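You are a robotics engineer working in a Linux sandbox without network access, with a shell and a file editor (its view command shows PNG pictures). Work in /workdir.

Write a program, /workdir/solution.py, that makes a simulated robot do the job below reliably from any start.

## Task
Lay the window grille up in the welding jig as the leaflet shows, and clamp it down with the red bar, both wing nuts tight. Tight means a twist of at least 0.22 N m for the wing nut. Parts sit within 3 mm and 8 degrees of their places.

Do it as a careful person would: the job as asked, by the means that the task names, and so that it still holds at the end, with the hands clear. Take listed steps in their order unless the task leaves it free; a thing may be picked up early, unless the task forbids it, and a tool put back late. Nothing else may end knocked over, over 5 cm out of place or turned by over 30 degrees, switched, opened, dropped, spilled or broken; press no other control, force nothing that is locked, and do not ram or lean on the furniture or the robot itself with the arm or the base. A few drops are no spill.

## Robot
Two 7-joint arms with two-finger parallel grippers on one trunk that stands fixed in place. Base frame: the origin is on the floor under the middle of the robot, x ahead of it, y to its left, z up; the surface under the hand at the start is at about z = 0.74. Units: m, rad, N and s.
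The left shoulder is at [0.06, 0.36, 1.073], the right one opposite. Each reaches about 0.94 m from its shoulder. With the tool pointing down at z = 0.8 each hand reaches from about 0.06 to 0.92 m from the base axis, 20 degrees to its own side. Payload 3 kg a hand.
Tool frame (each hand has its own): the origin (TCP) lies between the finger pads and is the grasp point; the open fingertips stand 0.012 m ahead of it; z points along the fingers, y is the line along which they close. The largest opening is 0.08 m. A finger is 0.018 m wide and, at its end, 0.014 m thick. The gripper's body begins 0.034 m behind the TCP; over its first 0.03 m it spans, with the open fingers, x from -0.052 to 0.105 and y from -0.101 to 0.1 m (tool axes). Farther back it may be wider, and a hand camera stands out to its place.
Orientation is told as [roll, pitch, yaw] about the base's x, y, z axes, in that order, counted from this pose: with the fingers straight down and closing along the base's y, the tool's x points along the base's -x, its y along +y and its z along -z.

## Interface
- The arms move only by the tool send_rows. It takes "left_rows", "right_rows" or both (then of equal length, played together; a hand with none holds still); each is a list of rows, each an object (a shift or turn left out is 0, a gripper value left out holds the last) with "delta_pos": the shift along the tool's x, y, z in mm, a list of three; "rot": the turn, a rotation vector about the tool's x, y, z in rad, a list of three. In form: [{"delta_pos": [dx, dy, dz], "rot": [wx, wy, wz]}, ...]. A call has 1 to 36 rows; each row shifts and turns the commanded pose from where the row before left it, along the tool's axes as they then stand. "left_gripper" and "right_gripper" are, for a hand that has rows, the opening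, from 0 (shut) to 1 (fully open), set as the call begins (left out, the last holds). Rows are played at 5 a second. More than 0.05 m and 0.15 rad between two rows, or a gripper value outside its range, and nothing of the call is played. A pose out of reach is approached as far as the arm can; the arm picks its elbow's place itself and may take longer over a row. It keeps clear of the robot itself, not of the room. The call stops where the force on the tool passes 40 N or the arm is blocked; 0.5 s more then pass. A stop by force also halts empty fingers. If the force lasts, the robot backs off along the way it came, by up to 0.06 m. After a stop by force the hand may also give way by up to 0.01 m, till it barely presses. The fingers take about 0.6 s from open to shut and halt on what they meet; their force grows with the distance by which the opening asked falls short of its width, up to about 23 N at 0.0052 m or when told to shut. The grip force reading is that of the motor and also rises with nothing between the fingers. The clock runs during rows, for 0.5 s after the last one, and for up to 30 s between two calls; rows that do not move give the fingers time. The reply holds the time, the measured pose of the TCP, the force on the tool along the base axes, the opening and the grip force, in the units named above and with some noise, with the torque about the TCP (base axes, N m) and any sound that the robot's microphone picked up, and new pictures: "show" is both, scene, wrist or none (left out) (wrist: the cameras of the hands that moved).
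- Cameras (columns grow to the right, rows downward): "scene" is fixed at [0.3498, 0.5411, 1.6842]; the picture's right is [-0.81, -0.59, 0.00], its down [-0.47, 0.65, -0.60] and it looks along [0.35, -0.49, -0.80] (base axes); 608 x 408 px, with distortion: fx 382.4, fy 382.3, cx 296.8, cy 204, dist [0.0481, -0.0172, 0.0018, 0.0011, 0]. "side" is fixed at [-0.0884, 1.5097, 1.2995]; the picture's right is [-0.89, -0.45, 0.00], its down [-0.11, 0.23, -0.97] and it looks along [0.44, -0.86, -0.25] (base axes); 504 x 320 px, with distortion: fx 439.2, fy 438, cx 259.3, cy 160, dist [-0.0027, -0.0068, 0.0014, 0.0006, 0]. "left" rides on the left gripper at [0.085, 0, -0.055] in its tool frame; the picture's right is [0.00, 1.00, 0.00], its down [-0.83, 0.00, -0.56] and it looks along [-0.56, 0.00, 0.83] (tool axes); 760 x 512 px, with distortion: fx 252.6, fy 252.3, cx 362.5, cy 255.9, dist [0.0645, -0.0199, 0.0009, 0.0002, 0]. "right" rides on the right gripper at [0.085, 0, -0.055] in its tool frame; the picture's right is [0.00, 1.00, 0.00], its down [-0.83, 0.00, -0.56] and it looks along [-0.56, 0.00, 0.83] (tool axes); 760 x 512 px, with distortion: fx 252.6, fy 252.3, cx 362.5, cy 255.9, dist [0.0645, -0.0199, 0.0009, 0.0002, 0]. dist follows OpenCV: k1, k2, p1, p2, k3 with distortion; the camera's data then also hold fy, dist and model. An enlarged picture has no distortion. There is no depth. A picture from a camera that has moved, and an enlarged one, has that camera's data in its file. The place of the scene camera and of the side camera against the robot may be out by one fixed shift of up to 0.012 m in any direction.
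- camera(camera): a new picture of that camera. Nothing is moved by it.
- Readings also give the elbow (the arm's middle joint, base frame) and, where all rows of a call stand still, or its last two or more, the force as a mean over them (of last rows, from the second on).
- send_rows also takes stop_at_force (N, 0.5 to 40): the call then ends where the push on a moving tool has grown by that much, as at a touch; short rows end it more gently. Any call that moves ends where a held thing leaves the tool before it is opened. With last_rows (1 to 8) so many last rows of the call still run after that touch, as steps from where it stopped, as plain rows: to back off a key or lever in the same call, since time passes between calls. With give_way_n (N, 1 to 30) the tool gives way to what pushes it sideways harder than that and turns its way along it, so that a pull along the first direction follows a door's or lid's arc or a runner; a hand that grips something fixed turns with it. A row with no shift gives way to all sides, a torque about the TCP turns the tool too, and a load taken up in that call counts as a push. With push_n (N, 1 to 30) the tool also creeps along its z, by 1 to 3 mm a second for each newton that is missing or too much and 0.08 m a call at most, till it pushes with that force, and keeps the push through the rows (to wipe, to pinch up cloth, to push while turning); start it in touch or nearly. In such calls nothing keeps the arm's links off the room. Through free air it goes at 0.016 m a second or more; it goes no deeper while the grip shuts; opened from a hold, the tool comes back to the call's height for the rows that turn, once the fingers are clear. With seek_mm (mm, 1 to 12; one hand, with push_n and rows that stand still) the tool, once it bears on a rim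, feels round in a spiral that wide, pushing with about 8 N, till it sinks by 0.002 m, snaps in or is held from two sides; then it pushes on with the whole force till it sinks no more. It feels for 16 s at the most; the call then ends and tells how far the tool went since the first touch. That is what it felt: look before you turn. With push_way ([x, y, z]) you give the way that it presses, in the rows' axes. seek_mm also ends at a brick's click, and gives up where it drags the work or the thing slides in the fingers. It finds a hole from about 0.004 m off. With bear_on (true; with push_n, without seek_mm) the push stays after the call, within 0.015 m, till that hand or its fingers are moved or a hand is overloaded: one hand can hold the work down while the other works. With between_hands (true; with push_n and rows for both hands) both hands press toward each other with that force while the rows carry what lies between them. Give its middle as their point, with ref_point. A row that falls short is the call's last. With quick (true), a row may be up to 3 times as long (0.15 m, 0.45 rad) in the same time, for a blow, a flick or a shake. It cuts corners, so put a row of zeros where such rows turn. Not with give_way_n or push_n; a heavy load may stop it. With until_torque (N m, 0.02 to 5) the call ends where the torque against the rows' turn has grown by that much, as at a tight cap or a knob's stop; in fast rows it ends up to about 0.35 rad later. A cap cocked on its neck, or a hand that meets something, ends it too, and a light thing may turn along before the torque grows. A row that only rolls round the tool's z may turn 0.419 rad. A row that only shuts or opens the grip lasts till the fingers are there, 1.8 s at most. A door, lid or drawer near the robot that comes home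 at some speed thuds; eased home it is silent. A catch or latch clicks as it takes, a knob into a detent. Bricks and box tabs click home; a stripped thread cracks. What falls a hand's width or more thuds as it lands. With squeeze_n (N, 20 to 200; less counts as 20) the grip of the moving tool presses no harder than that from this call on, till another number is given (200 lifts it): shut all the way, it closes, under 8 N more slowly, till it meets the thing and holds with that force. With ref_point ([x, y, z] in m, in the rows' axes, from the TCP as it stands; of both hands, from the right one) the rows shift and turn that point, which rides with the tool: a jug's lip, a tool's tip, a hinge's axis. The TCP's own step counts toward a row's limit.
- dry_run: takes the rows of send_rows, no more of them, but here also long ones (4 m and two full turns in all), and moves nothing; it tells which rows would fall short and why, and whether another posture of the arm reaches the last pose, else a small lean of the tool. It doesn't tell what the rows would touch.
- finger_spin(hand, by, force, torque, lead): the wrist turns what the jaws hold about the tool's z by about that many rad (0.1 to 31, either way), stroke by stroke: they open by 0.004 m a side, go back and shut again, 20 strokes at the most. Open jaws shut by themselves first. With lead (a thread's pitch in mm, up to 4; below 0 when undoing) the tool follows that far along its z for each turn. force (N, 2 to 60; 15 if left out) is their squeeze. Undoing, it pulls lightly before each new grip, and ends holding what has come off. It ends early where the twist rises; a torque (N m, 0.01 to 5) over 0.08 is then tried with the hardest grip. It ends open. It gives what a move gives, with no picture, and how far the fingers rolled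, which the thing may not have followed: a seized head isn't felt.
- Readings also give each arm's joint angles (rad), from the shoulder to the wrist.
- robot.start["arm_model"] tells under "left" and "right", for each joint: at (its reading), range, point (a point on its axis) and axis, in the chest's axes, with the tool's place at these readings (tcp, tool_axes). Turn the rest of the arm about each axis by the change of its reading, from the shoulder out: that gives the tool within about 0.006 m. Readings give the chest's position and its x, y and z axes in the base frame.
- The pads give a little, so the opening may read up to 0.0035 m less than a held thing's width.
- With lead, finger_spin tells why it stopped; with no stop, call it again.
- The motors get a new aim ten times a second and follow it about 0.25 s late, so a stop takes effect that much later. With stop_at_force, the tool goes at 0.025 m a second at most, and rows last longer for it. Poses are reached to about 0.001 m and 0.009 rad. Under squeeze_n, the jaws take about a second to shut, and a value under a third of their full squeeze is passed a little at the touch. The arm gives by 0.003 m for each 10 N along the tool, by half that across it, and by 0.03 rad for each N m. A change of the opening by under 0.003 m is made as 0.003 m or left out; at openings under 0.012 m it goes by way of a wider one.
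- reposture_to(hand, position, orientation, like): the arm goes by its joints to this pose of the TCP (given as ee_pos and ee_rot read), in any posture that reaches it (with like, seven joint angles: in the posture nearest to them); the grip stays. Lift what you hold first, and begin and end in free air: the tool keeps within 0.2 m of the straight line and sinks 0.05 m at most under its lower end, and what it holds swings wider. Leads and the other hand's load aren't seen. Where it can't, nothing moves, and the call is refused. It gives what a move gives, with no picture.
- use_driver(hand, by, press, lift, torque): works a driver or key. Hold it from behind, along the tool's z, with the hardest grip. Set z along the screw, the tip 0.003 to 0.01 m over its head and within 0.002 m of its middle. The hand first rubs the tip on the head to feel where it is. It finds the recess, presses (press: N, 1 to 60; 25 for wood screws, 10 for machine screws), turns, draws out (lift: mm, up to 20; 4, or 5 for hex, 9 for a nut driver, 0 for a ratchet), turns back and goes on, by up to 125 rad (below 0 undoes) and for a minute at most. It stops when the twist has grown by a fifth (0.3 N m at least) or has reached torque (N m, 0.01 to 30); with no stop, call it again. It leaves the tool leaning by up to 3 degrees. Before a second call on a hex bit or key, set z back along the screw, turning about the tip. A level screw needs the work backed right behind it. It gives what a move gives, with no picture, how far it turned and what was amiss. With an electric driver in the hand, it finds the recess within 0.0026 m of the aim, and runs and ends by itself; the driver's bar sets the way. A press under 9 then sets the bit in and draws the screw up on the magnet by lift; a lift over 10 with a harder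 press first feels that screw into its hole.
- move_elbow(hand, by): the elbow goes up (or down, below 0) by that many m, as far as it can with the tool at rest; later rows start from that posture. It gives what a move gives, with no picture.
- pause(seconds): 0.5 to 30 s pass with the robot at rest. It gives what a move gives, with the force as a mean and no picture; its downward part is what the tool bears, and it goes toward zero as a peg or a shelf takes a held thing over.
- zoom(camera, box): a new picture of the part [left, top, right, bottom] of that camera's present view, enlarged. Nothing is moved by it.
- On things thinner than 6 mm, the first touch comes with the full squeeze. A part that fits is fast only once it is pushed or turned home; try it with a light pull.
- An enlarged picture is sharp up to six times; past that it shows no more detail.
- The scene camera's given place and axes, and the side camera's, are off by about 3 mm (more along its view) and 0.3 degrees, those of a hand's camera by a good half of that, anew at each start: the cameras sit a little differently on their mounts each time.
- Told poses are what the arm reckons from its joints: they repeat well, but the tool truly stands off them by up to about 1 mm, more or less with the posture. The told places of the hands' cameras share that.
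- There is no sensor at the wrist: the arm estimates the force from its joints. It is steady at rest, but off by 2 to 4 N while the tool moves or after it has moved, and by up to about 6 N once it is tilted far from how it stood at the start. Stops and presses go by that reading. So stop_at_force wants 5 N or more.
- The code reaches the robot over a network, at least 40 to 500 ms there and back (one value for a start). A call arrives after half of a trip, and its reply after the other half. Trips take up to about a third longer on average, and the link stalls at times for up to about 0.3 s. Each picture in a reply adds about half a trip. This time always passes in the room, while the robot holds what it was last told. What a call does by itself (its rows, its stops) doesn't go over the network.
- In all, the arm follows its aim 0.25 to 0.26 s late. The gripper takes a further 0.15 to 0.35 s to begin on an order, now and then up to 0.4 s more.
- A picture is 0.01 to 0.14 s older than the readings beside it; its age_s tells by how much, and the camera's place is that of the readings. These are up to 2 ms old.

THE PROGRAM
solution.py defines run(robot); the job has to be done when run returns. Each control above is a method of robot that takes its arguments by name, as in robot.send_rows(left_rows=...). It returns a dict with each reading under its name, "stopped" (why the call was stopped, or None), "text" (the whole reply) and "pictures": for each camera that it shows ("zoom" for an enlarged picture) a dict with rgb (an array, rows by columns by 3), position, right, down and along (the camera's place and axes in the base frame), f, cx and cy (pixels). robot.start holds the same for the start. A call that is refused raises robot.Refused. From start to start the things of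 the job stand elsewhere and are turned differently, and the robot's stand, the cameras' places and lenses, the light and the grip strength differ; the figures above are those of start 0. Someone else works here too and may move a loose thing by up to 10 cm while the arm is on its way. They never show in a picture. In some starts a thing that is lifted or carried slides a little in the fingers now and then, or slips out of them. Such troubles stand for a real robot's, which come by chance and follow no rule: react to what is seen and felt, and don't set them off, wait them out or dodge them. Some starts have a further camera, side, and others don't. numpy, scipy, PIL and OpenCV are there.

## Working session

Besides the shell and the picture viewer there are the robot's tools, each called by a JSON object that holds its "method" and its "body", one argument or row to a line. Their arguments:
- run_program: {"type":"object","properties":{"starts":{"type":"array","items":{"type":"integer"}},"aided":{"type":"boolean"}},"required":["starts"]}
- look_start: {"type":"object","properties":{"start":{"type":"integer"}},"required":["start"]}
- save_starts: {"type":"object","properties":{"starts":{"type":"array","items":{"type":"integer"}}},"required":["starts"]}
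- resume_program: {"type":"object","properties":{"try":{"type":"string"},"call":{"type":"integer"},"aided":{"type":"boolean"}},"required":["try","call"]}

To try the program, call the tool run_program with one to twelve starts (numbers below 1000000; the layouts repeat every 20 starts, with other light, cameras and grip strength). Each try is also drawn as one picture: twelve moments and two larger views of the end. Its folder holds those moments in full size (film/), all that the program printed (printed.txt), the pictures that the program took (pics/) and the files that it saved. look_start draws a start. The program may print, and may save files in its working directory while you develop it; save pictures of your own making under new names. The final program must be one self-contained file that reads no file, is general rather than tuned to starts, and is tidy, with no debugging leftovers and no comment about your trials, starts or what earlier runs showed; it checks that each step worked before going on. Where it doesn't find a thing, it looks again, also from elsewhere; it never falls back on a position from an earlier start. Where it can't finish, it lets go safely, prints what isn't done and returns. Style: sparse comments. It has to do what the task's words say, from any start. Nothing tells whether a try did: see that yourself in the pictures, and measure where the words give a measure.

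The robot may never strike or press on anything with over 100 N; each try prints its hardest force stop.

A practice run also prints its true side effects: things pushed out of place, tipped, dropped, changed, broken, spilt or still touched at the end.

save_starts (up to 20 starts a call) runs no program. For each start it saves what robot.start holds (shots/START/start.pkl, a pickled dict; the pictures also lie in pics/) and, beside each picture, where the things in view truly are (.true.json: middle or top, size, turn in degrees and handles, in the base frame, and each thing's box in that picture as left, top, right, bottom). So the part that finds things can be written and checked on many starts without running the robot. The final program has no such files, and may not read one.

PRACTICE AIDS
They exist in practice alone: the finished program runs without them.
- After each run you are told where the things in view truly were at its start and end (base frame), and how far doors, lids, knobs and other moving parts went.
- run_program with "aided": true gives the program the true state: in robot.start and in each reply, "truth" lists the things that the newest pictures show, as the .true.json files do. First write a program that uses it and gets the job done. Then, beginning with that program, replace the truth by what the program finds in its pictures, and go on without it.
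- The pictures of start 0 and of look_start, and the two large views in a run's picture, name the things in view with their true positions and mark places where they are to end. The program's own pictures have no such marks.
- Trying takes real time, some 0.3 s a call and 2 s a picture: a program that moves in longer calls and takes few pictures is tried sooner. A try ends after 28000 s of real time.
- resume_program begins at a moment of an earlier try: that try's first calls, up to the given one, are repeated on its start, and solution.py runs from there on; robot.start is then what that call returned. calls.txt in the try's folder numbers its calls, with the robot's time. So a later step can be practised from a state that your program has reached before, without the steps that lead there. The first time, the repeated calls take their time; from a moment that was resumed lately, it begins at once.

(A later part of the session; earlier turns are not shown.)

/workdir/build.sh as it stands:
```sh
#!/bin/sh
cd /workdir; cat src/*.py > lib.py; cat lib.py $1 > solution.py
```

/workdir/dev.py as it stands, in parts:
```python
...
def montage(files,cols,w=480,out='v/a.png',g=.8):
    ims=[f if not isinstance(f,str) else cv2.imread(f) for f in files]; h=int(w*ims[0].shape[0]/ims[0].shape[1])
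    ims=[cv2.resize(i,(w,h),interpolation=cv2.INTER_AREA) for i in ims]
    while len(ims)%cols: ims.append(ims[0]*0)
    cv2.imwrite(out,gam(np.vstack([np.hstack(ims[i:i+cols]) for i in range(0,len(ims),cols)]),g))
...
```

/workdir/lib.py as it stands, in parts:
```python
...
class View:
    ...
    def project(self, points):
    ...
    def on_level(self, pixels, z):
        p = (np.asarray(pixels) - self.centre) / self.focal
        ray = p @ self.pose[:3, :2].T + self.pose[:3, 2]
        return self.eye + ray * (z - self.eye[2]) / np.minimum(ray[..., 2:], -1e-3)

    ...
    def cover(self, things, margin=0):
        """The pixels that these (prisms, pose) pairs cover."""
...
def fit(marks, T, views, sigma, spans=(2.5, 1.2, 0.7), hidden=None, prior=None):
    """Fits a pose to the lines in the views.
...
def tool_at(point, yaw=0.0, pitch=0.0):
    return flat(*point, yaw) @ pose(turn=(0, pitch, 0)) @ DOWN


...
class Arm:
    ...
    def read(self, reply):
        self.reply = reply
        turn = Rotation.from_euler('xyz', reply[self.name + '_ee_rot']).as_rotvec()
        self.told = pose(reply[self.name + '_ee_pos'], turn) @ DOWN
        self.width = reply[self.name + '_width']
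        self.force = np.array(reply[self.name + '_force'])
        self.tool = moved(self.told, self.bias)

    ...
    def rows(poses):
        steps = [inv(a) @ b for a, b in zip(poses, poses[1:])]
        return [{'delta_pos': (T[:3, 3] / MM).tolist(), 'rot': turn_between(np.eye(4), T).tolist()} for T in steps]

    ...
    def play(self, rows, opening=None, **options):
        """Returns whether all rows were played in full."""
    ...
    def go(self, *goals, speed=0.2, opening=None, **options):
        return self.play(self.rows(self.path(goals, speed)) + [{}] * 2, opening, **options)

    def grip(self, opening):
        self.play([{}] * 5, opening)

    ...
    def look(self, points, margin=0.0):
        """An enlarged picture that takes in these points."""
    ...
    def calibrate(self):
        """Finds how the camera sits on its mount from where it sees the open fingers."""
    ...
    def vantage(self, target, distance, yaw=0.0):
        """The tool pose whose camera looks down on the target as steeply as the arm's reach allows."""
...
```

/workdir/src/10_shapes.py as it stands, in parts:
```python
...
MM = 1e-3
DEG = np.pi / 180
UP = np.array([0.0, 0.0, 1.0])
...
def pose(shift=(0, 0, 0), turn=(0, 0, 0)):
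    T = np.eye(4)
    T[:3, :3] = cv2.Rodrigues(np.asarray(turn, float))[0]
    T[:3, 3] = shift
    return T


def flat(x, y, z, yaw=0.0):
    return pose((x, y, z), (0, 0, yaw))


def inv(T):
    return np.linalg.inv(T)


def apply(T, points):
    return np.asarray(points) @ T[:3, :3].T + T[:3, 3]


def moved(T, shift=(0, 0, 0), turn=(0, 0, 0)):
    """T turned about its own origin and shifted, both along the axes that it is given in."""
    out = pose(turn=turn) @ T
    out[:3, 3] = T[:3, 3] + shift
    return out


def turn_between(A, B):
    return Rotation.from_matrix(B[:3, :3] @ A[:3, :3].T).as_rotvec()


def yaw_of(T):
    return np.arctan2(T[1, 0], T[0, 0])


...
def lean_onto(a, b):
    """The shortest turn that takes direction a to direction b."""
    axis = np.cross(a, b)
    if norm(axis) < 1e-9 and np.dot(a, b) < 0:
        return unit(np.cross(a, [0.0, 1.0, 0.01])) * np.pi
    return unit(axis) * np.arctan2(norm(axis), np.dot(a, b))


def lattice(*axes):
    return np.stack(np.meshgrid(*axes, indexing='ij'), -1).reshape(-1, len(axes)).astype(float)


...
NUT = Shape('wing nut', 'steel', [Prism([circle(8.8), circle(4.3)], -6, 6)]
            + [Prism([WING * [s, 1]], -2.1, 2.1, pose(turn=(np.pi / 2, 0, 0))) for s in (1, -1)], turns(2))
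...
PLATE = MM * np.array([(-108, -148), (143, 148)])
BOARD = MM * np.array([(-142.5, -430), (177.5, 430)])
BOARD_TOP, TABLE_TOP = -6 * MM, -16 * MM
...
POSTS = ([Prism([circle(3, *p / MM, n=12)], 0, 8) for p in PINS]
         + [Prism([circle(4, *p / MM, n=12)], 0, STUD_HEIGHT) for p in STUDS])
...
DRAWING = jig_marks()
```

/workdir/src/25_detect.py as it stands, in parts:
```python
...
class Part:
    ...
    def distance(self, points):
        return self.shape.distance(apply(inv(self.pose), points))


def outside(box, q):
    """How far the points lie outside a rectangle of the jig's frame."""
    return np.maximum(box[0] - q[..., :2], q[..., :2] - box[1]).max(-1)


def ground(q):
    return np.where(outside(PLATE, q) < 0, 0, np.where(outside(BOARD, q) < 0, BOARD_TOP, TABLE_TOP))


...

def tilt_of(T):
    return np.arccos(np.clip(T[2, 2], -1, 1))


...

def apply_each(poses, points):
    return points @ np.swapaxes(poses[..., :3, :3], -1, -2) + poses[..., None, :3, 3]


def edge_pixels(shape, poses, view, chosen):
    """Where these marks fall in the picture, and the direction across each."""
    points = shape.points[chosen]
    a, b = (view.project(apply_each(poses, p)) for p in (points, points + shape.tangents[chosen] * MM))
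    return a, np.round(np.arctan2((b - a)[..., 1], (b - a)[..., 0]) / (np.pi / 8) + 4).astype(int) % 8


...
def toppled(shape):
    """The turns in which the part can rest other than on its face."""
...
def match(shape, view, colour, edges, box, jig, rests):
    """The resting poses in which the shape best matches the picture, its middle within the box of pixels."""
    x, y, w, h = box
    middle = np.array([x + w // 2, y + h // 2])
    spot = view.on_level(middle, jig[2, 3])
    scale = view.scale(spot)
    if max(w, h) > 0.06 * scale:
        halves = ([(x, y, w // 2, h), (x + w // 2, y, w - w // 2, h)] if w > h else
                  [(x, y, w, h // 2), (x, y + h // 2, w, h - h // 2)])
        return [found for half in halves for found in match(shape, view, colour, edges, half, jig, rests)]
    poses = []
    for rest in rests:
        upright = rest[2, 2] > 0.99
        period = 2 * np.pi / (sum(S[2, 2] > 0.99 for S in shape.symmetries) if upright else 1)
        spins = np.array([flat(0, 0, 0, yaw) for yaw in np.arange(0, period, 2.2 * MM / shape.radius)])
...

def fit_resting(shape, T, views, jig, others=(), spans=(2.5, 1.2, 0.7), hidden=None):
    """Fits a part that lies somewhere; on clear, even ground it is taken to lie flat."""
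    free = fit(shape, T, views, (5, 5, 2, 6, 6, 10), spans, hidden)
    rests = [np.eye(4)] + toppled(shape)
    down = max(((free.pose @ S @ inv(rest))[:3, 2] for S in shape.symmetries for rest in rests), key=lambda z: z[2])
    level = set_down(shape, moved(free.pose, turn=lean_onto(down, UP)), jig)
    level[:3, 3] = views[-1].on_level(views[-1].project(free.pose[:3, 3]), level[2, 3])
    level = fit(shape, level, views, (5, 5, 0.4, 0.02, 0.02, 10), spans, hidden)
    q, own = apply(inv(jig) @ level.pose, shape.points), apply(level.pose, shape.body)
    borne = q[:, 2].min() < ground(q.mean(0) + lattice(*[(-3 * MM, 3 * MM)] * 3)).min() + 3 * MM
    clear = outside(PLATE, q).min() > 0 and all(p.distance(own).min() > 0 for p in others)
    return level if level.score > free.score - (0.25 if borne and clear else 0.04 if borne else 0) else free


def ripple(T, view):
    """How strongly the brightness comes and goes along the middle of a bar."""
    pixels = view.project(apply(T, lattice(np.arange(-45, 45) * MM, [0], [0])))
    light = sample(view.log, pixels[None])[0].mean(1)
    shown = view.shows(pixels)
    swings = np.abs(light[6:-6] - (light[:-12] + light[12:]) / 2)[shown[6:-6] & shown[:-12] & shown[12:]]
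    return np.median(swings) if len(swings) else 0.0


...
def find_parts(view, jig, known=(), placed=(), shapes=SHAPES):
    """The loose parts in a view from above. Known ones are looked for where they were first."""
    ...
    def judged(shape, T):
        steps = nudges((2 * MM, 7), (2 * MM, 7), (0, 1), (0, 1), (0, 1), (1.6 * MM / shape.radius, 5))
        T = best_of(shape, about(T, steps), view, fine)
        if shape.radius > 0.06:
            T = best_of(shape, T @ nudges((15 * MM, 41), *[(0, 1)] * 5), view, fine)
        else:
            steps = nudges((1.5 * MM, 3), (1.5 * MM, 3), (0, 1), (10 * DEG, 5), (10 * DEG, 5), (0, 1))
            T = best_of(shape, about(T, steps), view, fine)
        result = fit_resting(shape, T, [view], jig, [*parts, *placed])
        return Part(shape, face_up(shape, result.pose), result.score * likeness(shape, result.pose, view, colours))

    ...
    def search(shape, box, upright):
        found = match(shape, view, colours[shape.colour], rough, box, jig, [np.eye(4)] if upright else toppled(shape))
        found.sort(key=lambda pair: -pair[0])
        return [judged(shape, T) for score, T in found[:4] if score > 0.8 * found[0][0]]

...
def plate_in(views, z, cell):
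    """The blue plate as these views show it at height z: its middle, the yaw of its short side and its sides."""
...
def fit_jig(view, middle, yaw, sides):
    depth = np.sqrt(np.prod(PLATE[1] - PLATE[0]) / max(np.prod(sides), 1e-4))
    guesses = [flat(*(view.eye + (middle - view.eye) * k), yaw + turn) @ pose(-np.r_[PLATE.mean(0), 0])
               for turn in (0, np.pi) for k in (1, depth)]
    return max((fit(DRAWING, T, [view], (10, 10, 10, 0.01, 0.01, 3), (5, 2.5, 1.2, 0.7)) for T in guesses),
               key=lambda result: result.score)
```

View /workdir/v/a.png

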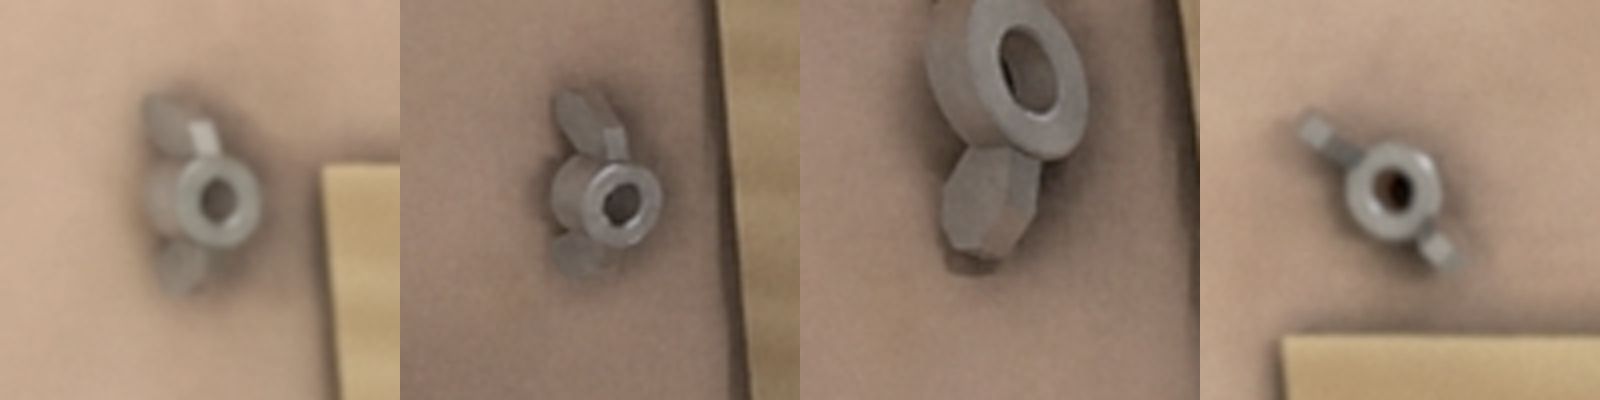

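```bash
cd /workdir
python3 - <<'E'
s=open('src/25_detect.py').read()
s=s.replace('''def tilt_of(T):''','''def heights_on_ray(shape, T, view, jig):
    """The poses along the line of sight in which the part meets the ground, its edges taken as up to 3 mm off."""
    poses = np.tile(T, (90, 1, 1))
    poses[:, :3, 3] = view.on_level(view.project(T[:3, 3]), T[2, 3] + np.linspace(20, -25, 90)[:, None] * MM)
    q = apply_each(inv(jig) @ poses, shape.points[::2])
    return [poses[k] for k in {(ground(q, shrink) > q[..., 2]).any(1).argmax() for shrink in (0, 3 * MM)}]


def tilt_of(T):''')
s=s.replace('''def ground(q):
    return np.where(outside(PLATE, q) < 0, 0, np.where(outside(BOARD, q) < 0, BOARD_TOP, TABLE_TOP))''','''def ground(q, shrink=0.0):
    return np.where(outside(PLATE, q) < -shrink, 0, np.where(outside(BOARD, q) < -shrink, BOARD_TOP, TABLE_TOP))''')
a=s.index('def fit_resting'); b=s.index('def ripple')
s=s[:a]+'''def fit_resting(shape, T, view, jig, others=()):
    """Fits a part that lies somewhere; on clear, even ground it is taken to lie flat."""
    free = fit(shape, T, [view], (5, 5, 2, 6, 6, 10))
    up = max((free.pose[:3, :3] @ S[:3, :3] @ rest[2, :3] for S in shape.symmetries
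              for rest in [np.eye(4)] + toppled(shape)), key=lambda z: z[2])
    level = min(heights_on_ray(shape, moved(free.pose, turn=lean_onto(up, UP)), view, jig), key=lambda U: U[2, 3])
    level = fit(shape, level, [view], (5, 5, 0.4, 0.02, 0.02, 10))
    q, own = apply(inv(jig) @ level.pose, shape.points), apply(level.pose, shape.body)
    borne = q[:, 2].min() < ground(q.mean(0), 2 * MM) + 3 * MM
    clear = outside(PLATE, q).min() > 0 and all(p.distance(own).min() > 0 for p in others)
    return level if level.score > free.score - (0.25 if borne and clear else 0.04 if borne else 0) else free


'''+s[b:]
s=s.replace("fit_resting(shape, T, [view], jig, [*parts, *placed])","fit_resting(shape, T, view, jig, [*parts, *placed])")
s=s.replace("return [judged(shape, T) for score, T in found[:4] if score > 0.8 * found[0][0]]","return [judged(shape, U) for score, T in found[:4] if score > 0.8 * found[0][0]\n                for U in heights_on_ray(shape, T, view, jig)]")
s=s.replace("if max(w, h) > 0.06 * scale:","if max(w, h) > 0.18 * view.focal[0]:")
a=s.index('def apply_each'); b=s.index('def edge_pixels'); f=s[a:b]; s=s[:a]+s[b:]
open('src/25_detect.py','w').write(s)
s=open('src/10_shapes.py').read(); s=s.replace('def moved(',f+'def moved(',1); open('src/10_shapes.py','w').write(s)
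E
./build.sh x_collect.py; export OMP_NUM_THREADS=1 OPENBLAS_NUM_THREADS=1; time python3 test_detect.py
cat > x_dev.py <<'E'


import pickle
np.set_printoptions(precision=2,suppress=True,linewidth=200)
def dump(name,obj): pickle.dump(obj,open(name+'.pkl','wb'))
def pack(v): return dict(rgb=v.rgb.astype(np.uint8),position=v.eye,right=v.pose[:3,0],down=v.pose[:3,1],along=v.pose[:3,2],f=v.focal[0],cx=v.centre[0]+.5,cy=v.centre[1]+.5,hidden=v.hidden)
E
cat x_dev.py - > x_test.py <<'E'
def run(robot):
    L,R=Arm(robot,'left'),Arm(robot,'right'); G=np.array([.725-.0175,-.0255,.756])
    L.go(tool_at(G+[0,.53,.25]),opening=0)
    L.go(tool_at(G+[0,.53,.02]),stop_at_force=6); print('cloth',L.tool[:3,3]-G,L.reply['stopped'],L.force)
    robot.camera(camera='scene')
    L.go(tool_at(G+[0,.53,.25]),tool_at([.35,.55,1.05]))
    R.go(R.vantage(G,.3,.5)); R.calibrate()
    v=R.look(G+lattice([-.16,.16],[-.18,.18],[0])); jig=fit_jig(v,*plate_in([v],.756,MM)).pose
    P=G+[-.12,-.28,0]; R.go(R.vantage(P,.3,0)); v=R.look(P+lattice([-.16,.16],[-.18,.18],[0]))
    nut=max(find_parts(v,jig,shapes=[NUT]),key=lambda p:p.score); print(nut.at,nut.score)
    yaw=(yaw_of(nut.pose))%np.pi-np.pi/2
    R.go(tool_at(nut.at+[0,0,.05],yaw),opening=.055); v=R.look(apply(nut.pose,NUT.corners),.015); dump('n0',pack(v))
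    f=fit_resting(NUT,nut.pose,v,jig); print(f.score,(f.pose[:3,3]-nut.at)*1e3); N=f.pose; yaw=(yaw_of(N))%np.pi-np.pi/2
    T=tool_at(N[:3,3]+[0,0,.012],yaw); R.go(moved(T,UP*.02)); R.go(T,speed=.05); print('err',(R.tool-T)[:3,3]*1e3); R.grip(0); print('w',R.width,R.reply['right_grasp_force'])
    H=inv(R.tool)@N; R.go(moved(T,UP*.06),speed=.1)
    S=apply(jig,[0,-.131,.032+.006+.006]); R.go(tool_at(S+[0,0,.012],0),speed=.1)
    for k in range(2):
        v=R.look(apply(jig,lattice([-.03,.06],[-.16,-.04],[0,.05]))); dump(f'j{k}',pack(v))
        hid=v.hidden|v.cover([(NUT.prisms,R.tool@H),(POSTS,jig)],4)
        j=fit(DRAWING,jig,[v],(3,3,3,.05,.05,.5),hidden=[hid]); print('jig',j.score,j.count,(j.pose-jig)[:3,3]*1e3); jig=j.pose
        v=R.look(apply(R.tool@H,NUT.corners),.02); dump(f'h{k}',dict(pack(v),jig=jig,N=R.tool@H))
        f=fit(NUT,R.tool@H,[v],(1,1,1,1,2,1)); print('held',f.score,(inv(R.tool)@f.pose-H)[:3,3]*1e3,turn_between(R.tool@H,f.pose)/DEG); H=inv(R.tool)@f.pose
        S=apply(jig,[0,-.131,.032+.006+.003]); T=moved(R.tool,S-f.pose[:3,3]); R.go(T,speed=.03); print('err',(R.tool-T)[:3,3]*1e3)
    def st(t): print(t,apply(inv(jig)@R.tool,H[:3,3])*1e3,R.force,R.reply['right_torque'],round(R.width*1e3,1),R.reply['stopped'])
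    R.go(moved(R.tool,-UP*.015),speed=.01,stop_at_force=6); st('down'); print(R.reply['text'])
    R.look(apply(R.tool@H,NUT.corners),.02)
    for k in range(4):
        R.play([{'rot':[0,0,np.pi/2/8]}]*8,push_n=5,until_torque=.3); st('turn')
        R.grip(.055); v=R.look(apply(R.tool@H,NUT.corners),.02)
        f=fit(NUT,R.tool@H,[v],(2,2,2,3,3,5)); print(' nut',f.score,apply(inv(jig),f.pose[:3,3])*1e3,tilt_of(f.pose)/DEG)
        R.play([{'rot':[0,0,-np.pi/8]}]*8+[{}]*2); R.grip(0); st('regrip')
        R.play([{'rot':[0,0,np.pi/2/8]}]*8,push_n=5,until_torque=.3); st('turn')
    R.read(robot.finger_spin(hand='right',by=12,lead=1.25,torque=.3)); st('spin'); print(R.reply['text'])
    R.grip(.06); R.look(apply(R.tool@H,NUT.corners),.02)
    R.go(moved(R.tool,UP*.06))
E
./build.sh x_test.py
```

```text
42 nut0.77/t0[ -98 -325    0] nut0.82/t0[ -83 -208    0] MISSED [] 13s
43 [l1 plain bar s0.72 e1.0 dt0] [l1 long rail s0.69 e118.0 dt0] nut0.64/t8[86 -5  6] [l1 spear tip s0.67 e638.3 dt85] [l1 spear tip s0.66 e634.3 dt90] [r1 spear tip s0.90 e3.8 dt7] nut0.74/t0[-172 -229  -10] nut0.78/t0[ -74 -419    0] nut0.82/t0[ -73 -419    0] [r2 ring s0.78 e219.2 dt83] MISSED ['plain bar'] 17s
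44 [r1 spear tip s0.88 e1.8 dt17] nut0.68/t0[-198 -215  -10] nut0.66/t124[-136 -452   -6] [r2 ring s0.68 e0.9 dt0] MISSED [] 14s
46 [r1 ring s0.71 e2.8 dt5] [r1 scroll s0.61 e0.7 dt0] [r1 spear tip s0.86 e5.7 dt28] nut0.68/t0[-177 -236  -10] nut0.75/t0[-185 -185  -10] [r2 ring s0.77 e2.4 dt5] MISSED ['brass spear tip'] 11s
47 nut0.89/t0[-175 -215  -11] nut0.80/t0[-125 -296    0] [r2 twisted bar s0.60 e605.8 dt0] MISSED [] 10s
48 nut0.74/t0[-116 -315    0] nut0.83/t0[ -95 -423    0] [r2 ring s0.74 e3.2 dt5] MISSED [] 13s
49 [l1 clamp bar s0.74 e1.1 dt0] [l1 plain bar s0.69 e1.2 dt0] nut0.62/t0[78  8  6] nut0.80/t0[-187 -435  -10] nut0.83/t0[ -92 -305    0] MISSED [] 15s
53 [l1 plain bar s0.73 e1.6 dt0] nut0.78/t0[-174 -413  -10] nut0.78/t124[ -82 -455   -6] MISSED [] 13s
56 [r1 spear tip s0.92 e1.7 dt6] nut0.67/t0[-170 -404  -10] nut0.80/t0[ -88 -405    0] MISSED [] 11s
57 nut0.76/t0[-184 -355  -10] nut0.83/t0[ -87 -373    0] MISSED [] 11s
real	1m5.934s
user	1m57.289s
sys	0m1.851s
```

{"method": "run_program", "body": {
  "starts": [0],
  "aided": true
}}

```text
start 0: the program ran to its end; ended at 149 s after 54 calls; force stops 0; side effects: none; picture: runs/007_start0/film.png
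truly, at the start (base frame, m): long rail middle [0.725, 0.301, 0.756], turned -90.0 degrees; long rail middle [0.725, 0.337, 0.756], turned -90.0 degrees; plain bar middle [0.725, 0.229, 0.756], turned -90.0 degrees; plain bar middle [0.725, 0.265, 0.756], turned -90.0 degrees; twisted bar middle [0.725, 0.157, 0.756], turned -90.0 degrees; twisted bar middle [0.725, 0.193, 0.756], turned -90.0 degrees; iron scroll middle [0.823, -0.235, 0.756], turned -90.0 degrees; iron scroll middle [0.823, -0.321, 0.756], turned -90.0 degrees; iron scroll middle [0.883, -0.419, 0.756], turned -45.0 degrees; iron scroll middle [0.709, -0.235, 0.756], turned -90.0 degrees; iron ring middle [0.723, -0.321, 0.756], turned -90.0 degrees; iron ring middle [0.758, -0.434, 0.756], turned -13.0 degrees; brass diamond middle [0.609, -0.235, 0.756], turned -90.0 degrees; brass spear tip middle [0.431, -0.252, 0.746], turned -68.0 degrees; brass spear tip middle [0.524, -0.202, 0.746], turned -38.0 degrees; clamp bar middle [0.727, 0.392, 0.754], turned 83.0 degrees
truly, at the end (base frame, m): long rail middle [0.725, 0.301, 0.756], turned -90.0 degrees; long rail middle [0.725, 0.337, 0.756], turned -90.0 degrees; plain bar middle [0.725, 0.229, 0.756], turned -90.0 degrees; plain bar middle [0.725, 0.265, 0.756], turned -90.0 degrees; twisted bar middle [0.725, 0.157, 0.756], turned -90.0 degrees; twisted bar middle [0.725, 0.193, 0.756], turned -90.0 degrees; iron scroll middle [0.823, -0.235, 0.756], turned -90.0 degrees; iron scroll middle [0.823, -0.321, 0.756], turned -90.0 degrees; iron scroll middle [0.883, -0.419, 0.756], turned -45.0 degrees; iron scroll middle [0.709, -0.235, 0.756], turned -90.0 degrees; iron ring middle [0.723, -0.321, 0.756], turned -90.0 degrees; iron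 ring middle [0.758, -0.434, 0.756], turned -13.0 degrees; brass diamond middle [0.609, -0.235, 0.756], turned -90.0 degrees; brass spear tip middle [0.431, -0.252, 0.746], turned -68.0 degrees; brass spear tip middle [0.524, -0.202, 0.746], turned -38.0 degrees; clamp bar middle [0.727, 0.392, 0.754], turned 83.0 degrees
, [0.0, 1.0, 0.0], [0.0, 0.0, 1.0]]
stopped in row 6 (right hand): the force on the tool changed by as much as was asked; the commanded pose now lies on the row's line, as far along as the tool got
turn [   0.3  -130.93   32.1 ] [-0.7  0.8 -0.5] [0.29, -0.08, 0.35] 39.4 stopped in row 5 (right hand): the torque grew by the amount asked; the commanded pose is now the measured one
 nut 0.9295590565903747 [   0.77 -130.93   31.85] 1.5122636864056602
regrip [  -0.52 -129.46   32.16] [-2.2 -1.3 -2.5] [0.14, -0.25, 0.17] 39.4 None
turn [   0.08 -129.57   31.76] [-4.3 -0.8  4.1] [0.11, -0.23, -0.02] 39.4 None
turn [   0.19 -129.72   31.56] [-0.8  0.1 -1.4] [0.25, 0.14, 0.22] 39.4 stopped in row 4 (right hand): the torque grew by the amount asked; the commanded pose is now the measured one
 nut 0.9554526818613788 [   1.04 -129.36   31.36] 1.4912861419591825
regrip [  -0.66 -130.02   31.9 ] [-0.6 -0.8 -0.6] [0.12, -0.06, 0.23] 39.4 None
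turn [  -0.3  -129.64   31.41] [-3.  -2.3  4.8] [0.12, -0.02, 0.13] 39.4 None
turn [   0.11 -129.87   30.71] [-1.7 -3.2  3.9] [0.21, 0.27, 0.04] 39.4 None
 nut 0.935131540679454 [   1.1  -129.47   30.64] 1.4968073188862308
regrip [  -1.06 -130.15   27.27] [ 0.8 -0.1  0. ] [0.18, 0.03, 0.11] 40.1 None
turn [  -0.65 -129.41   26.88] [-2.7 -0.5  5.4] [0.12, 0.02, 0.17] 40.1 None
turn [   0.3  -129.95   26.49] [-2.3 -0.9  4.4] [-0.14, 0.32, -0.06] 40.1 None
 nut 0.2859794250496531 [   0.45 -129.97   27.88] 7.0569400461818
regrip [  -0.86 -130.17   23.01] [-0.6 -0.1 -1.5] [-0.06, -0.02, 0.21] 40.1 None
turn [  -0.4  -129.56   22.71] [-2.4 -0.5  5.2] [0.05, 0.32, 0.21] 40.1 None
spin [   0.51 -131.23   21.12] [-0.8 -0.7 -0.6] [0.32, 0.01, 0.21] 61.0 None
time: 145.4
left_ee_pos: [0.35, 0.5491, 1.0484]
left_ee_rot: [0.0, -0.002, 0.002]
left_force: [2.3, 0.8, -1.2]
left_mean force: [2.31, 0.76, -1.24]
left_torque: [-0.26, 0.3, -0.02]
left_width: 0.0
left_grasp_force: 17.6
left_joint angles: [-0.148, -0.667, -0.41, 2.709, -0.284, 1.073, -0.339]
left_elbow: [-0.0792, 0.3729, 1.3681]
right_ee_pos: [0.7068, -0.1553, 0.7888]
right_ee_rot: [0.0, -0.014, -0.567]
right_force: [-0.8, -0.7, -0.6]
right_mean force: [-0.64, -0.46, -0.54]
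right_torque: [0.32, 0.01, 0.21]
right_width: 0.061
right_grasp_force: 0.1
right_joint angles: [0.4, 0.784, -0.099, 1.674, 0.096, 0.679, 0.822]
right_elbow: [0.3222, -0.2581, 1.2389]
chest position: [-0.0001, 0.0, 1.0731]
chest axes: [[1.0, 0.0, 0.0], [0.0, 1.0, 0.0], [0.0, 0.0, 1.0]]
fingers rolled: 12.008
strokes: 5
```

```bash
cd /workdir && grep -v "^left_\|^right_\|^chest" runs/007_start0/printed.txt | head -22; ls runs/007_start0/pics | grep png | tr '\n' ' '; python3 -c "
from dev import *
import glob
montage(sorted(glob.glob('runs/007_start0/pics/*.png'))[6:22],4,480)"
```

```text
cloth [0.   0.53 0.03] stopped in row 9 (left hand): the force on the tool changed by as much as was asked; the commanded pose now lies on the row's line, as far along as the tool got [1.1 0.2 3.4]
[ 0.64 -0.45  0.76] 0.7466814117993285
0.8057658291604206 [ 0.46 -0.68 -1.02]
err [ 0.4 -0.4 -0.7]
w 0.0394 23.2
jig 0.9999999974937344 399 [ 0.24  0.39 -0.47]
held 0.8985034999048922 [-0.65 -0.55  0.11] [-0.62  1.03  0.35]
err [ 0.22 -0.52 -0.52]
jig 0.9999999975490196 408 [ 0.23 -0.17  0.2 ]
held 0.8905612726247918 [-0.13 -0.06  0.1 ] [-0.2   0.14 -0.07]
err [0.55 0.09 0.91]
down [   0.05 -130.71   36.81] [ 1.5 -0.8 -0.3] [0.15, 0.07, 0.15] 39.4 stopped in row 6 (right hand): the force on the tool changed by as much as was asked; the commanded pose now lies on the row's line, as far along as the tool got
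time: 51.4
right joints allow a turn about the tool's z of: [2.269, -4.538]
stopped in row 6 (right hand): the force on the tool changed by as much as was asked; the commanded pose now lies on the row's line, as far along as the tool got
turn [   0.3  -130.93   32.1 ] [-0.7  0.8 -0.5] [0.29, -0.08, 0.35] 39.4 stopped in row 5 (right hand): the torque grew by the amount asked; the commanded pose is now the measured one
 nut 0.9295590565903747 [   0.77 -130.93   31.85] 1.5122636864056602
regrip [  -0.52 -129.46   32.16] [-2.2 -1.3 -2.5] [0.14, -0.25, 0.17] 39.4 None
turn [   0.08 -129.57   31.76] [-4.3 -0.8  4.1] [0.11, -0.23, -0.02] 39.4 None
turn [   0.19 -129.72   31.56] [-0.8  0.1 -1.4] [0.25, 0.14, 0.22] 39.4 stopped in row 4 (right hand): the torque grew by the amount asked; the commanded pose is now the measured one
 nut 0.9554526818613788 [   1.04 -129.36   31.36] 1.4912861419591825
regrip [  -0.66 -130.02   31.9 ] [-0.6 -0.8 -0.6] [0.12, -0.06, 0.23] 39.4 None
000_left.png 000_right.png 000_scene.png 000_side.png 001_left.png 002_right.png 006_scene.png 010_zoom.png 011_zoom.png 013_zoom.png 016_zoom.png 024_zoom.png 025_zoom.png 027_zoom.png 028_zoom.png 032_zoom.png 035_zoom.png 043_zoom.png 051_zoom.png 060_zoom.png 068_zoom.png 
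```

View /workdir/v/a.png

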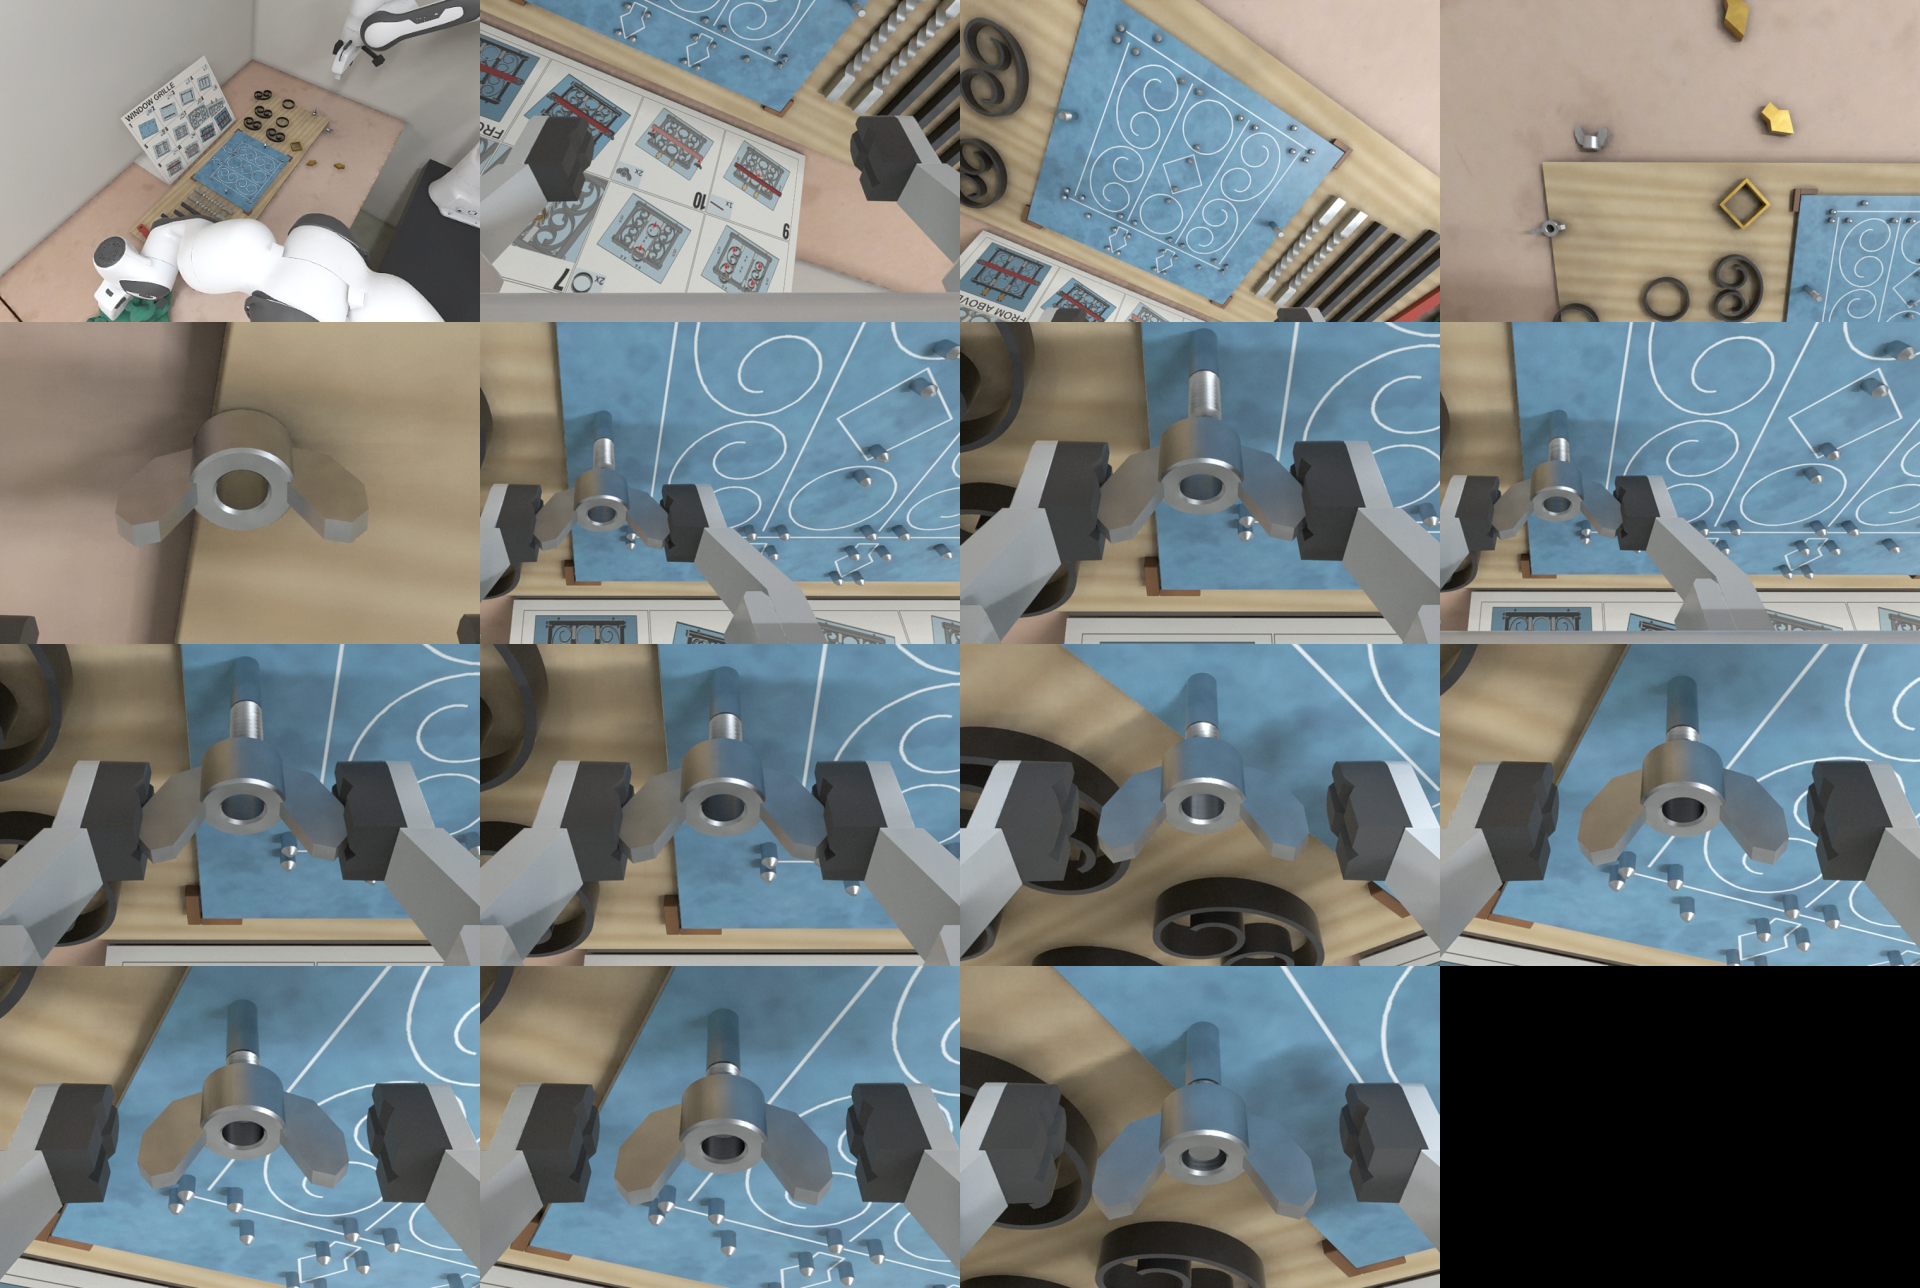

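```bash
cd /workdir
cat x_dev.py - > x_test.py <<'E'
def run(robot):
    L,R=Arm(robot,'left'),Arm(robot,'right'); G=np.array([.725-.0175,-.0255,.756])
    L.go(tool_at(G+[0,.53,.25]),opening=0)
    for x,y in ((0,.485),(0,.53),(0,.58),(-.07,.52)):
        L.go(tool_at(G+[x,y,.16]))
        L.go(tool_at(G+[x,y,0]),stop_at_force=10); print('cloth',(L.tool[:3,3]-G)*1e3,bool(L.reply['stopped']),L.force)
        robot.camera(camera='left')
        L.go(tool_at(G+[x,y,.16]))
    L.go(tool_at(G+[0,.53,.25]),tool_at([.35,.55,1.05]))
    R.go(tool_at(G+[0,-.07,.14])); R.go(tool_at(G+[0,-.07,.12])); p=R.tool[:3,3].copy(); T=R.tool.copy()
    for d in [(0,0,0),(0,0,-3),(0,0,-3),(0,0,3),(0,0,3),(0,0,-3),(0,0,-3)]+[(.4,0,0)]*4+[(-.4,0,0)]*6+[(0,.4,0)]*4+[(0,-.4,0)]*6+[(0,0,-3)]*2+[(0,.5,-2)]*2+[(0,-.5,-2)]*3+[(.5,0,-2)]*2+[(-.5,0,-2)]*2:
        g=moved(R.tool,np.array(d)*MM); p+=np.array(d)*MM
        R.play(R.rows([R.tool,g])+[{}]*2); print(d,(R.tool[:3,3]-p)*1e3,turn_between(T,R.tool)/DEG,R.force)
E
./build.sh x_test.py
```

```text
(no output)
```

{"method": "run_program", "body": {
  "starts": [0],
  "aided": true
}}

```text
start 0: the program ran to its end; ended at 111 s after 60 calls; force stops 0; side effects: none; picture: runs/008_start0/film.png
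truly, at the start (base frame, m): long rail middle [0.725, 0.301, 0.756], turned -90.0 degrees; long rail middle [0.725, 0.337, 0.756], turned -90.0 degrees; plain bar middle [0.725, 0.229, 0.756], turned -90.0 degrees; plain bar middle [0.725, 0.265, 0.756], turned -90.0 degrees; twisted bar middle [0.725, 0.157, 0.756], turned -90.0 degrees; twisted bar middle [0.725, 0.193, 0.756], turned -90.0 degrees; iron scroll middle [0.823, -0.235, 0.756], turned -90.0 degrees; iron scroll middle [0.823, -0.321, 0.756], turned -90.0 degrees; iron scroll middle [0.883, -0.419, 0.756], turned -45.0 degrees; iron scroll middle [0.709, -0.235, 0.756], turned -90.0 degrees; iron ring middle [0.723, -0.321, 0.756], turned -90.0 degrees; iron ring middle [0.758, -0.434, 0.756], turned -13.0 degrees; brass diamond middle [0.609, -0.235, 0.756], turned -90.0 degrees; brass spear tip middle [0.431, -0.252, 0.746], turned -68.0 degrees; brass spear tip middle [0.524, -0.202, 0.746], turned -38.0 degrees; clamp bar middle [0.727, 0.392, 0.754], turned 83.0 degrees
truly, at the end (base frame, m): long rail middle [0.725, 0.301, 0.756], turned -90.0 degrees; long rail middle [0.725, 0.337, 0.756], turned -90.0 degrees; plain bar middle [0.725, 0.229, 0.756], turned -90.0 degrees; plain bar middle [0.725, 0.265, 0.756], turned -90.0 degrees; twisted bar middle [0.725, 0.157, 0.756], turned -90.0 degrees; twisted bar middle [0.725, 0.193, 0.756], turned -90.0 degrees; iron scroll middle [0.823, -0.235, 0.756], turned -90.0 degrees; iron scroll middle [0.823, -0.321, 0.756], turned -90.0 degrees; iron scroll middle [0.883, -0.419, 0.756], turned -45.0 degrees; iron scroll middle [0.709, -0.235, 0.756], turned -90.0 degrees; iron ring middle [0.723, -0.321, 0.756], turned -90.0 degrees; iron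 ring middle [0.758, -0.434, 0.756], turned -13.0 degrees; brass diamond middle [0.609, -0.235, 0.756], turned -90.0 degrees; brass spear tip middle [0.431, -0.252, 0.746], turned -68.0 degrees; brass spear tip middle [0.524, -0.202, 0.746], turned -38.0 degrees; clamp bar middle [0.727, 0.392, 0.754], turned 83.0 degrees
cloth [  1.4 484.8  19.2] True [-0.1 -0.8  3.6]
cloth [  1.6 530.8  22. ] True [ 1.8 -0.7  4.2]
cloth [  1.6 578.9  23.4] True [1.1 0.5 4.4]
cloth [-68.6 519.7  22. ] True [1.4 1.2 5. ]
(0, 0, 0) [0.  0.  0.1] [0. 0. 0.] [-1.3 -0.8 -2.2]
(0, 0, -3) [-0.1  0.4  0. ] [0. 0. 0.] [-0.2  0.2 -0.1]
(0, 0, -3) [ 0.   0.2 -0.4] [0. 0. 0.] [-0.7 -0.9  0.2]
(0, 0, 3) [-0.1  0.4 -0.1] [0. 0. 0.] [ 0.2  0.2 -1.3]
(0, 0, 3) [-0.1  0.3  0. ] [0. 0. 0.] [-0.5  0.5 -2.9]
(0, 0, -3) [0.  0.4 0. ] [0. 0. 0.] [-1.1 -1.1 -1.9]
(0, 0, -3) [-0.1  0.2  0.1] [0. 0. 0.] [-1.1  0.1 -0.6]
(0.4, 0, 0) [-0.5  0.2  0.1] [0. 0. 0.] [-1.2  0.1 -0.6]
(0.4, 0, 0) [-0.1  0.9  0. ] [0. 0. 0.] [ 0.  -0.2 -0.9]
(0.4, 0, 0) [-0.5  0.8  0. ] [0. 0. 0.] [ 0.  -0.2 -0.9]
(0.4, 0, 0) [-0.9  0.8  0. ] [0. 0. 0.] [ 0.  -0.3 -0.9]
(-0.4, 0, 0) [-0.5  0.8  0. ] [0. 0. 0.] [ 0.  -0.2 -0.9]
(-0.4, 0, 0) [-0.1  0.8  0. ] [0. 0. 0.] [ 0.  -0.3 -0.9]
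(-0.4, 0, 0) [-0.5  0.2  0. ] [0. 0. 0.] [-0.2 -0.6 -1.1]
(-0.4, 0, 0) [-0.1  0.3  0. ] [0. 0. 0.] [-0.2 -0.7 -1.1]
(-0.4, 0, 0) [-0.   1.2  0.1] [0. 0. 0.] [-0.4 -0.5 -0.9]
(-0.4, 0, 0) [-0.6  0.5  0.2] [0. 0. 0.] [ 0.2 -0.1 -1.4]
(0, 0.4, 0) [-0.6  0.1  0.1] [0. 0. 0.] [ 0.2 -0.1 -1.5]
(0, 0.4, 0) [-0.5  0.8  0.2] [0. 0. 0.] [ 0.6 -0.6 -0.8]
(0, 0.4, 0) [-0.5  0.3  0.2] [0. 0. 0.] [ 0.5 -0.7 -0.8]
(0, 0.4, 0) [-0.5 -0.1  0.2] [0. 0. 0.] [ 0.5 -0.7 -0.8]
(0, -0.4, 0) [-0.5  0.3  0.3] [0. 0. 0.] [ 0.6 -0.7 -0.7]
(0, -0.4, 0) [-0.4  0.7  0.2] [0. 0. 0.] [ 0.5 -0.6 -0.8]
(0, -0.4, 0) [-0.   0.3  0.3] [0. 0. 0.] [-0.2 -0.3 -1. ]
(0, -0.4, 0) [-0.1  0.8  0.3] [0. 0. 0.] [-0.1 -0.3 -1.1]
(0, -0.4, 0) [-0.9  0.7  0.4] [0. 0. 0.] [ 0.7  0.3 -1.2]
(0, -0.4, 0) [-0.4  0.2  0.3] [0. 0. 0.] [ 0.8  0.1 -0.6]
(0, 0, -3) [-0.2  0.3  0. ] [0. 0. 0.] [ 0.6 -0.5 -0.2]
(0, 0, -3) [-0.3  0.4  0.3] [0. 0. 0.] [ 0.9 -0.5 -0.8]
(0, 0.5, -2) [-0.9  0.7  0.5] [0. 0. 0.] [ 0.6  1.  -0.1]
(0, 0.5, -2) [-0.1  0.6  0. ] [0. 0. 0.] [-0.3  0.1 -1.2]
(0, -0.5, -2) [-0.8  0.7  0.2] [0. 0. 0.] [ 0.4  0.2 -1.6]
(0, -0.5, -2) [-0.4  0.3  0. ] [0. 0. 0.] [-0.9  0.7 -1.4]
(0, -0.5, -2) [-0.5  0.9  0.2] [0. 0. 0.] [-1.2  0.2 -2.2]
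(0.5, 0, -2) [-0.2  0.1  0.2] [0. 0. 0.] [-1.1  0.4 -0.5]
(0.5, 0, -2) [0.1 0.6 0.3] [0. 0. 0.] [-1.5  0.3  0.4]
(-0.5, 0, -2) [-0.3  0.2  0.3] [0. 0. 0.] [-1.6 -0.6  0.6]
(-0.5, 0, -2) [-0.4  1.   0.2] [0. 0. 0.] [-1.1  0.2 -1. ]
```

```bash
cd /workdir && cat runs/008_start0/printed.txt | head -20; python3 -c "
from dev import *
import glob
montage(sorted(glob.glob('runs/008_start0/pics/*.png'))[6:10],4,400)"
```

```text
cloth [  1.4 484.8  19.2] True [-0.1 -0.8  3.6]
cloth [  1.6 530.8  22. ] True [ 1.8 -0.7  4.2]
cloth [  1.6 578.9  23.4] True [1.1 0.5 4.4]
cloth [-68.6 519.7  22. ] True [1.4 1.2 5. ]
(0, 0, 0) [0.  0.  0.1] [0. 0. 0.] [-1.3 -0.8 -2.2]
(0, 0, -3) [-0.1  0.4  0. ] [0. 0. 0.] [-0.2  0.2 -0.1]
(0, 0, -3) [ 0.   0.2 -0.4] [0. 0. 0.] [-0.7 -0.9  0.2]
(0, 0, 3) [-0.1  0.4 -0.1] [0. 0. 0.] [ 0.2  0.2 -1.3]
(0, 0, 3) [-0.1  0.3  0. ] [0. 0. 0.] [-0.5  0.5 -2.9]
(0, 0, -3) [0.  0.4 0. ] [0. 0. 0.] [-1.1 -1.1 -1.9]
(0, 0, -3) [-0.1  0.2  0.1] [0. 0. 0.] [-1.1  0.1 -0.6]
(0.4, 0, 0) [-0.5  0.2  0.1] [0. 0. 0.] [-1.2  0.1 -0.6]
(0.4, 0, 0) [-0.1  0.9  0. ] [0. 0. 0.] [ 0.  -0.2 -0.9]
(0.4, 0, 0) [-0.5  0.8  0. ] [0. 0. 0.] [ 0.  -0.2 -0.9]
(0.4, 0, 0) [-0.9  0.8  0. ] [0. 0. 0.] [ 0.  -0.3 -0.9]
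(-0.4, 0, 0) [-0.5  0.8  0. ] [0. 0. 0.] [ 0.  -0.2 -0.9]
(-0.4, 0, 0) [-0.1  0.8  0. ] [0. 0. 0.] [ 0.  -0.3 -0.9]
(-0.4, 0, 0) [-0.5  0.2  0. ] [0. 0. 0.] [-0.2 -0.6 -1.1]
(-0.4, 0, 0) [-0.1  0.3  0. ] [0. 0. 0.] [-0.2 -0.7 -1.1]
(-0.4, 0, 0) [-0.   1.2  0.1] [0. 0. 0.] [-0.4 -0.5 -0.9]
```

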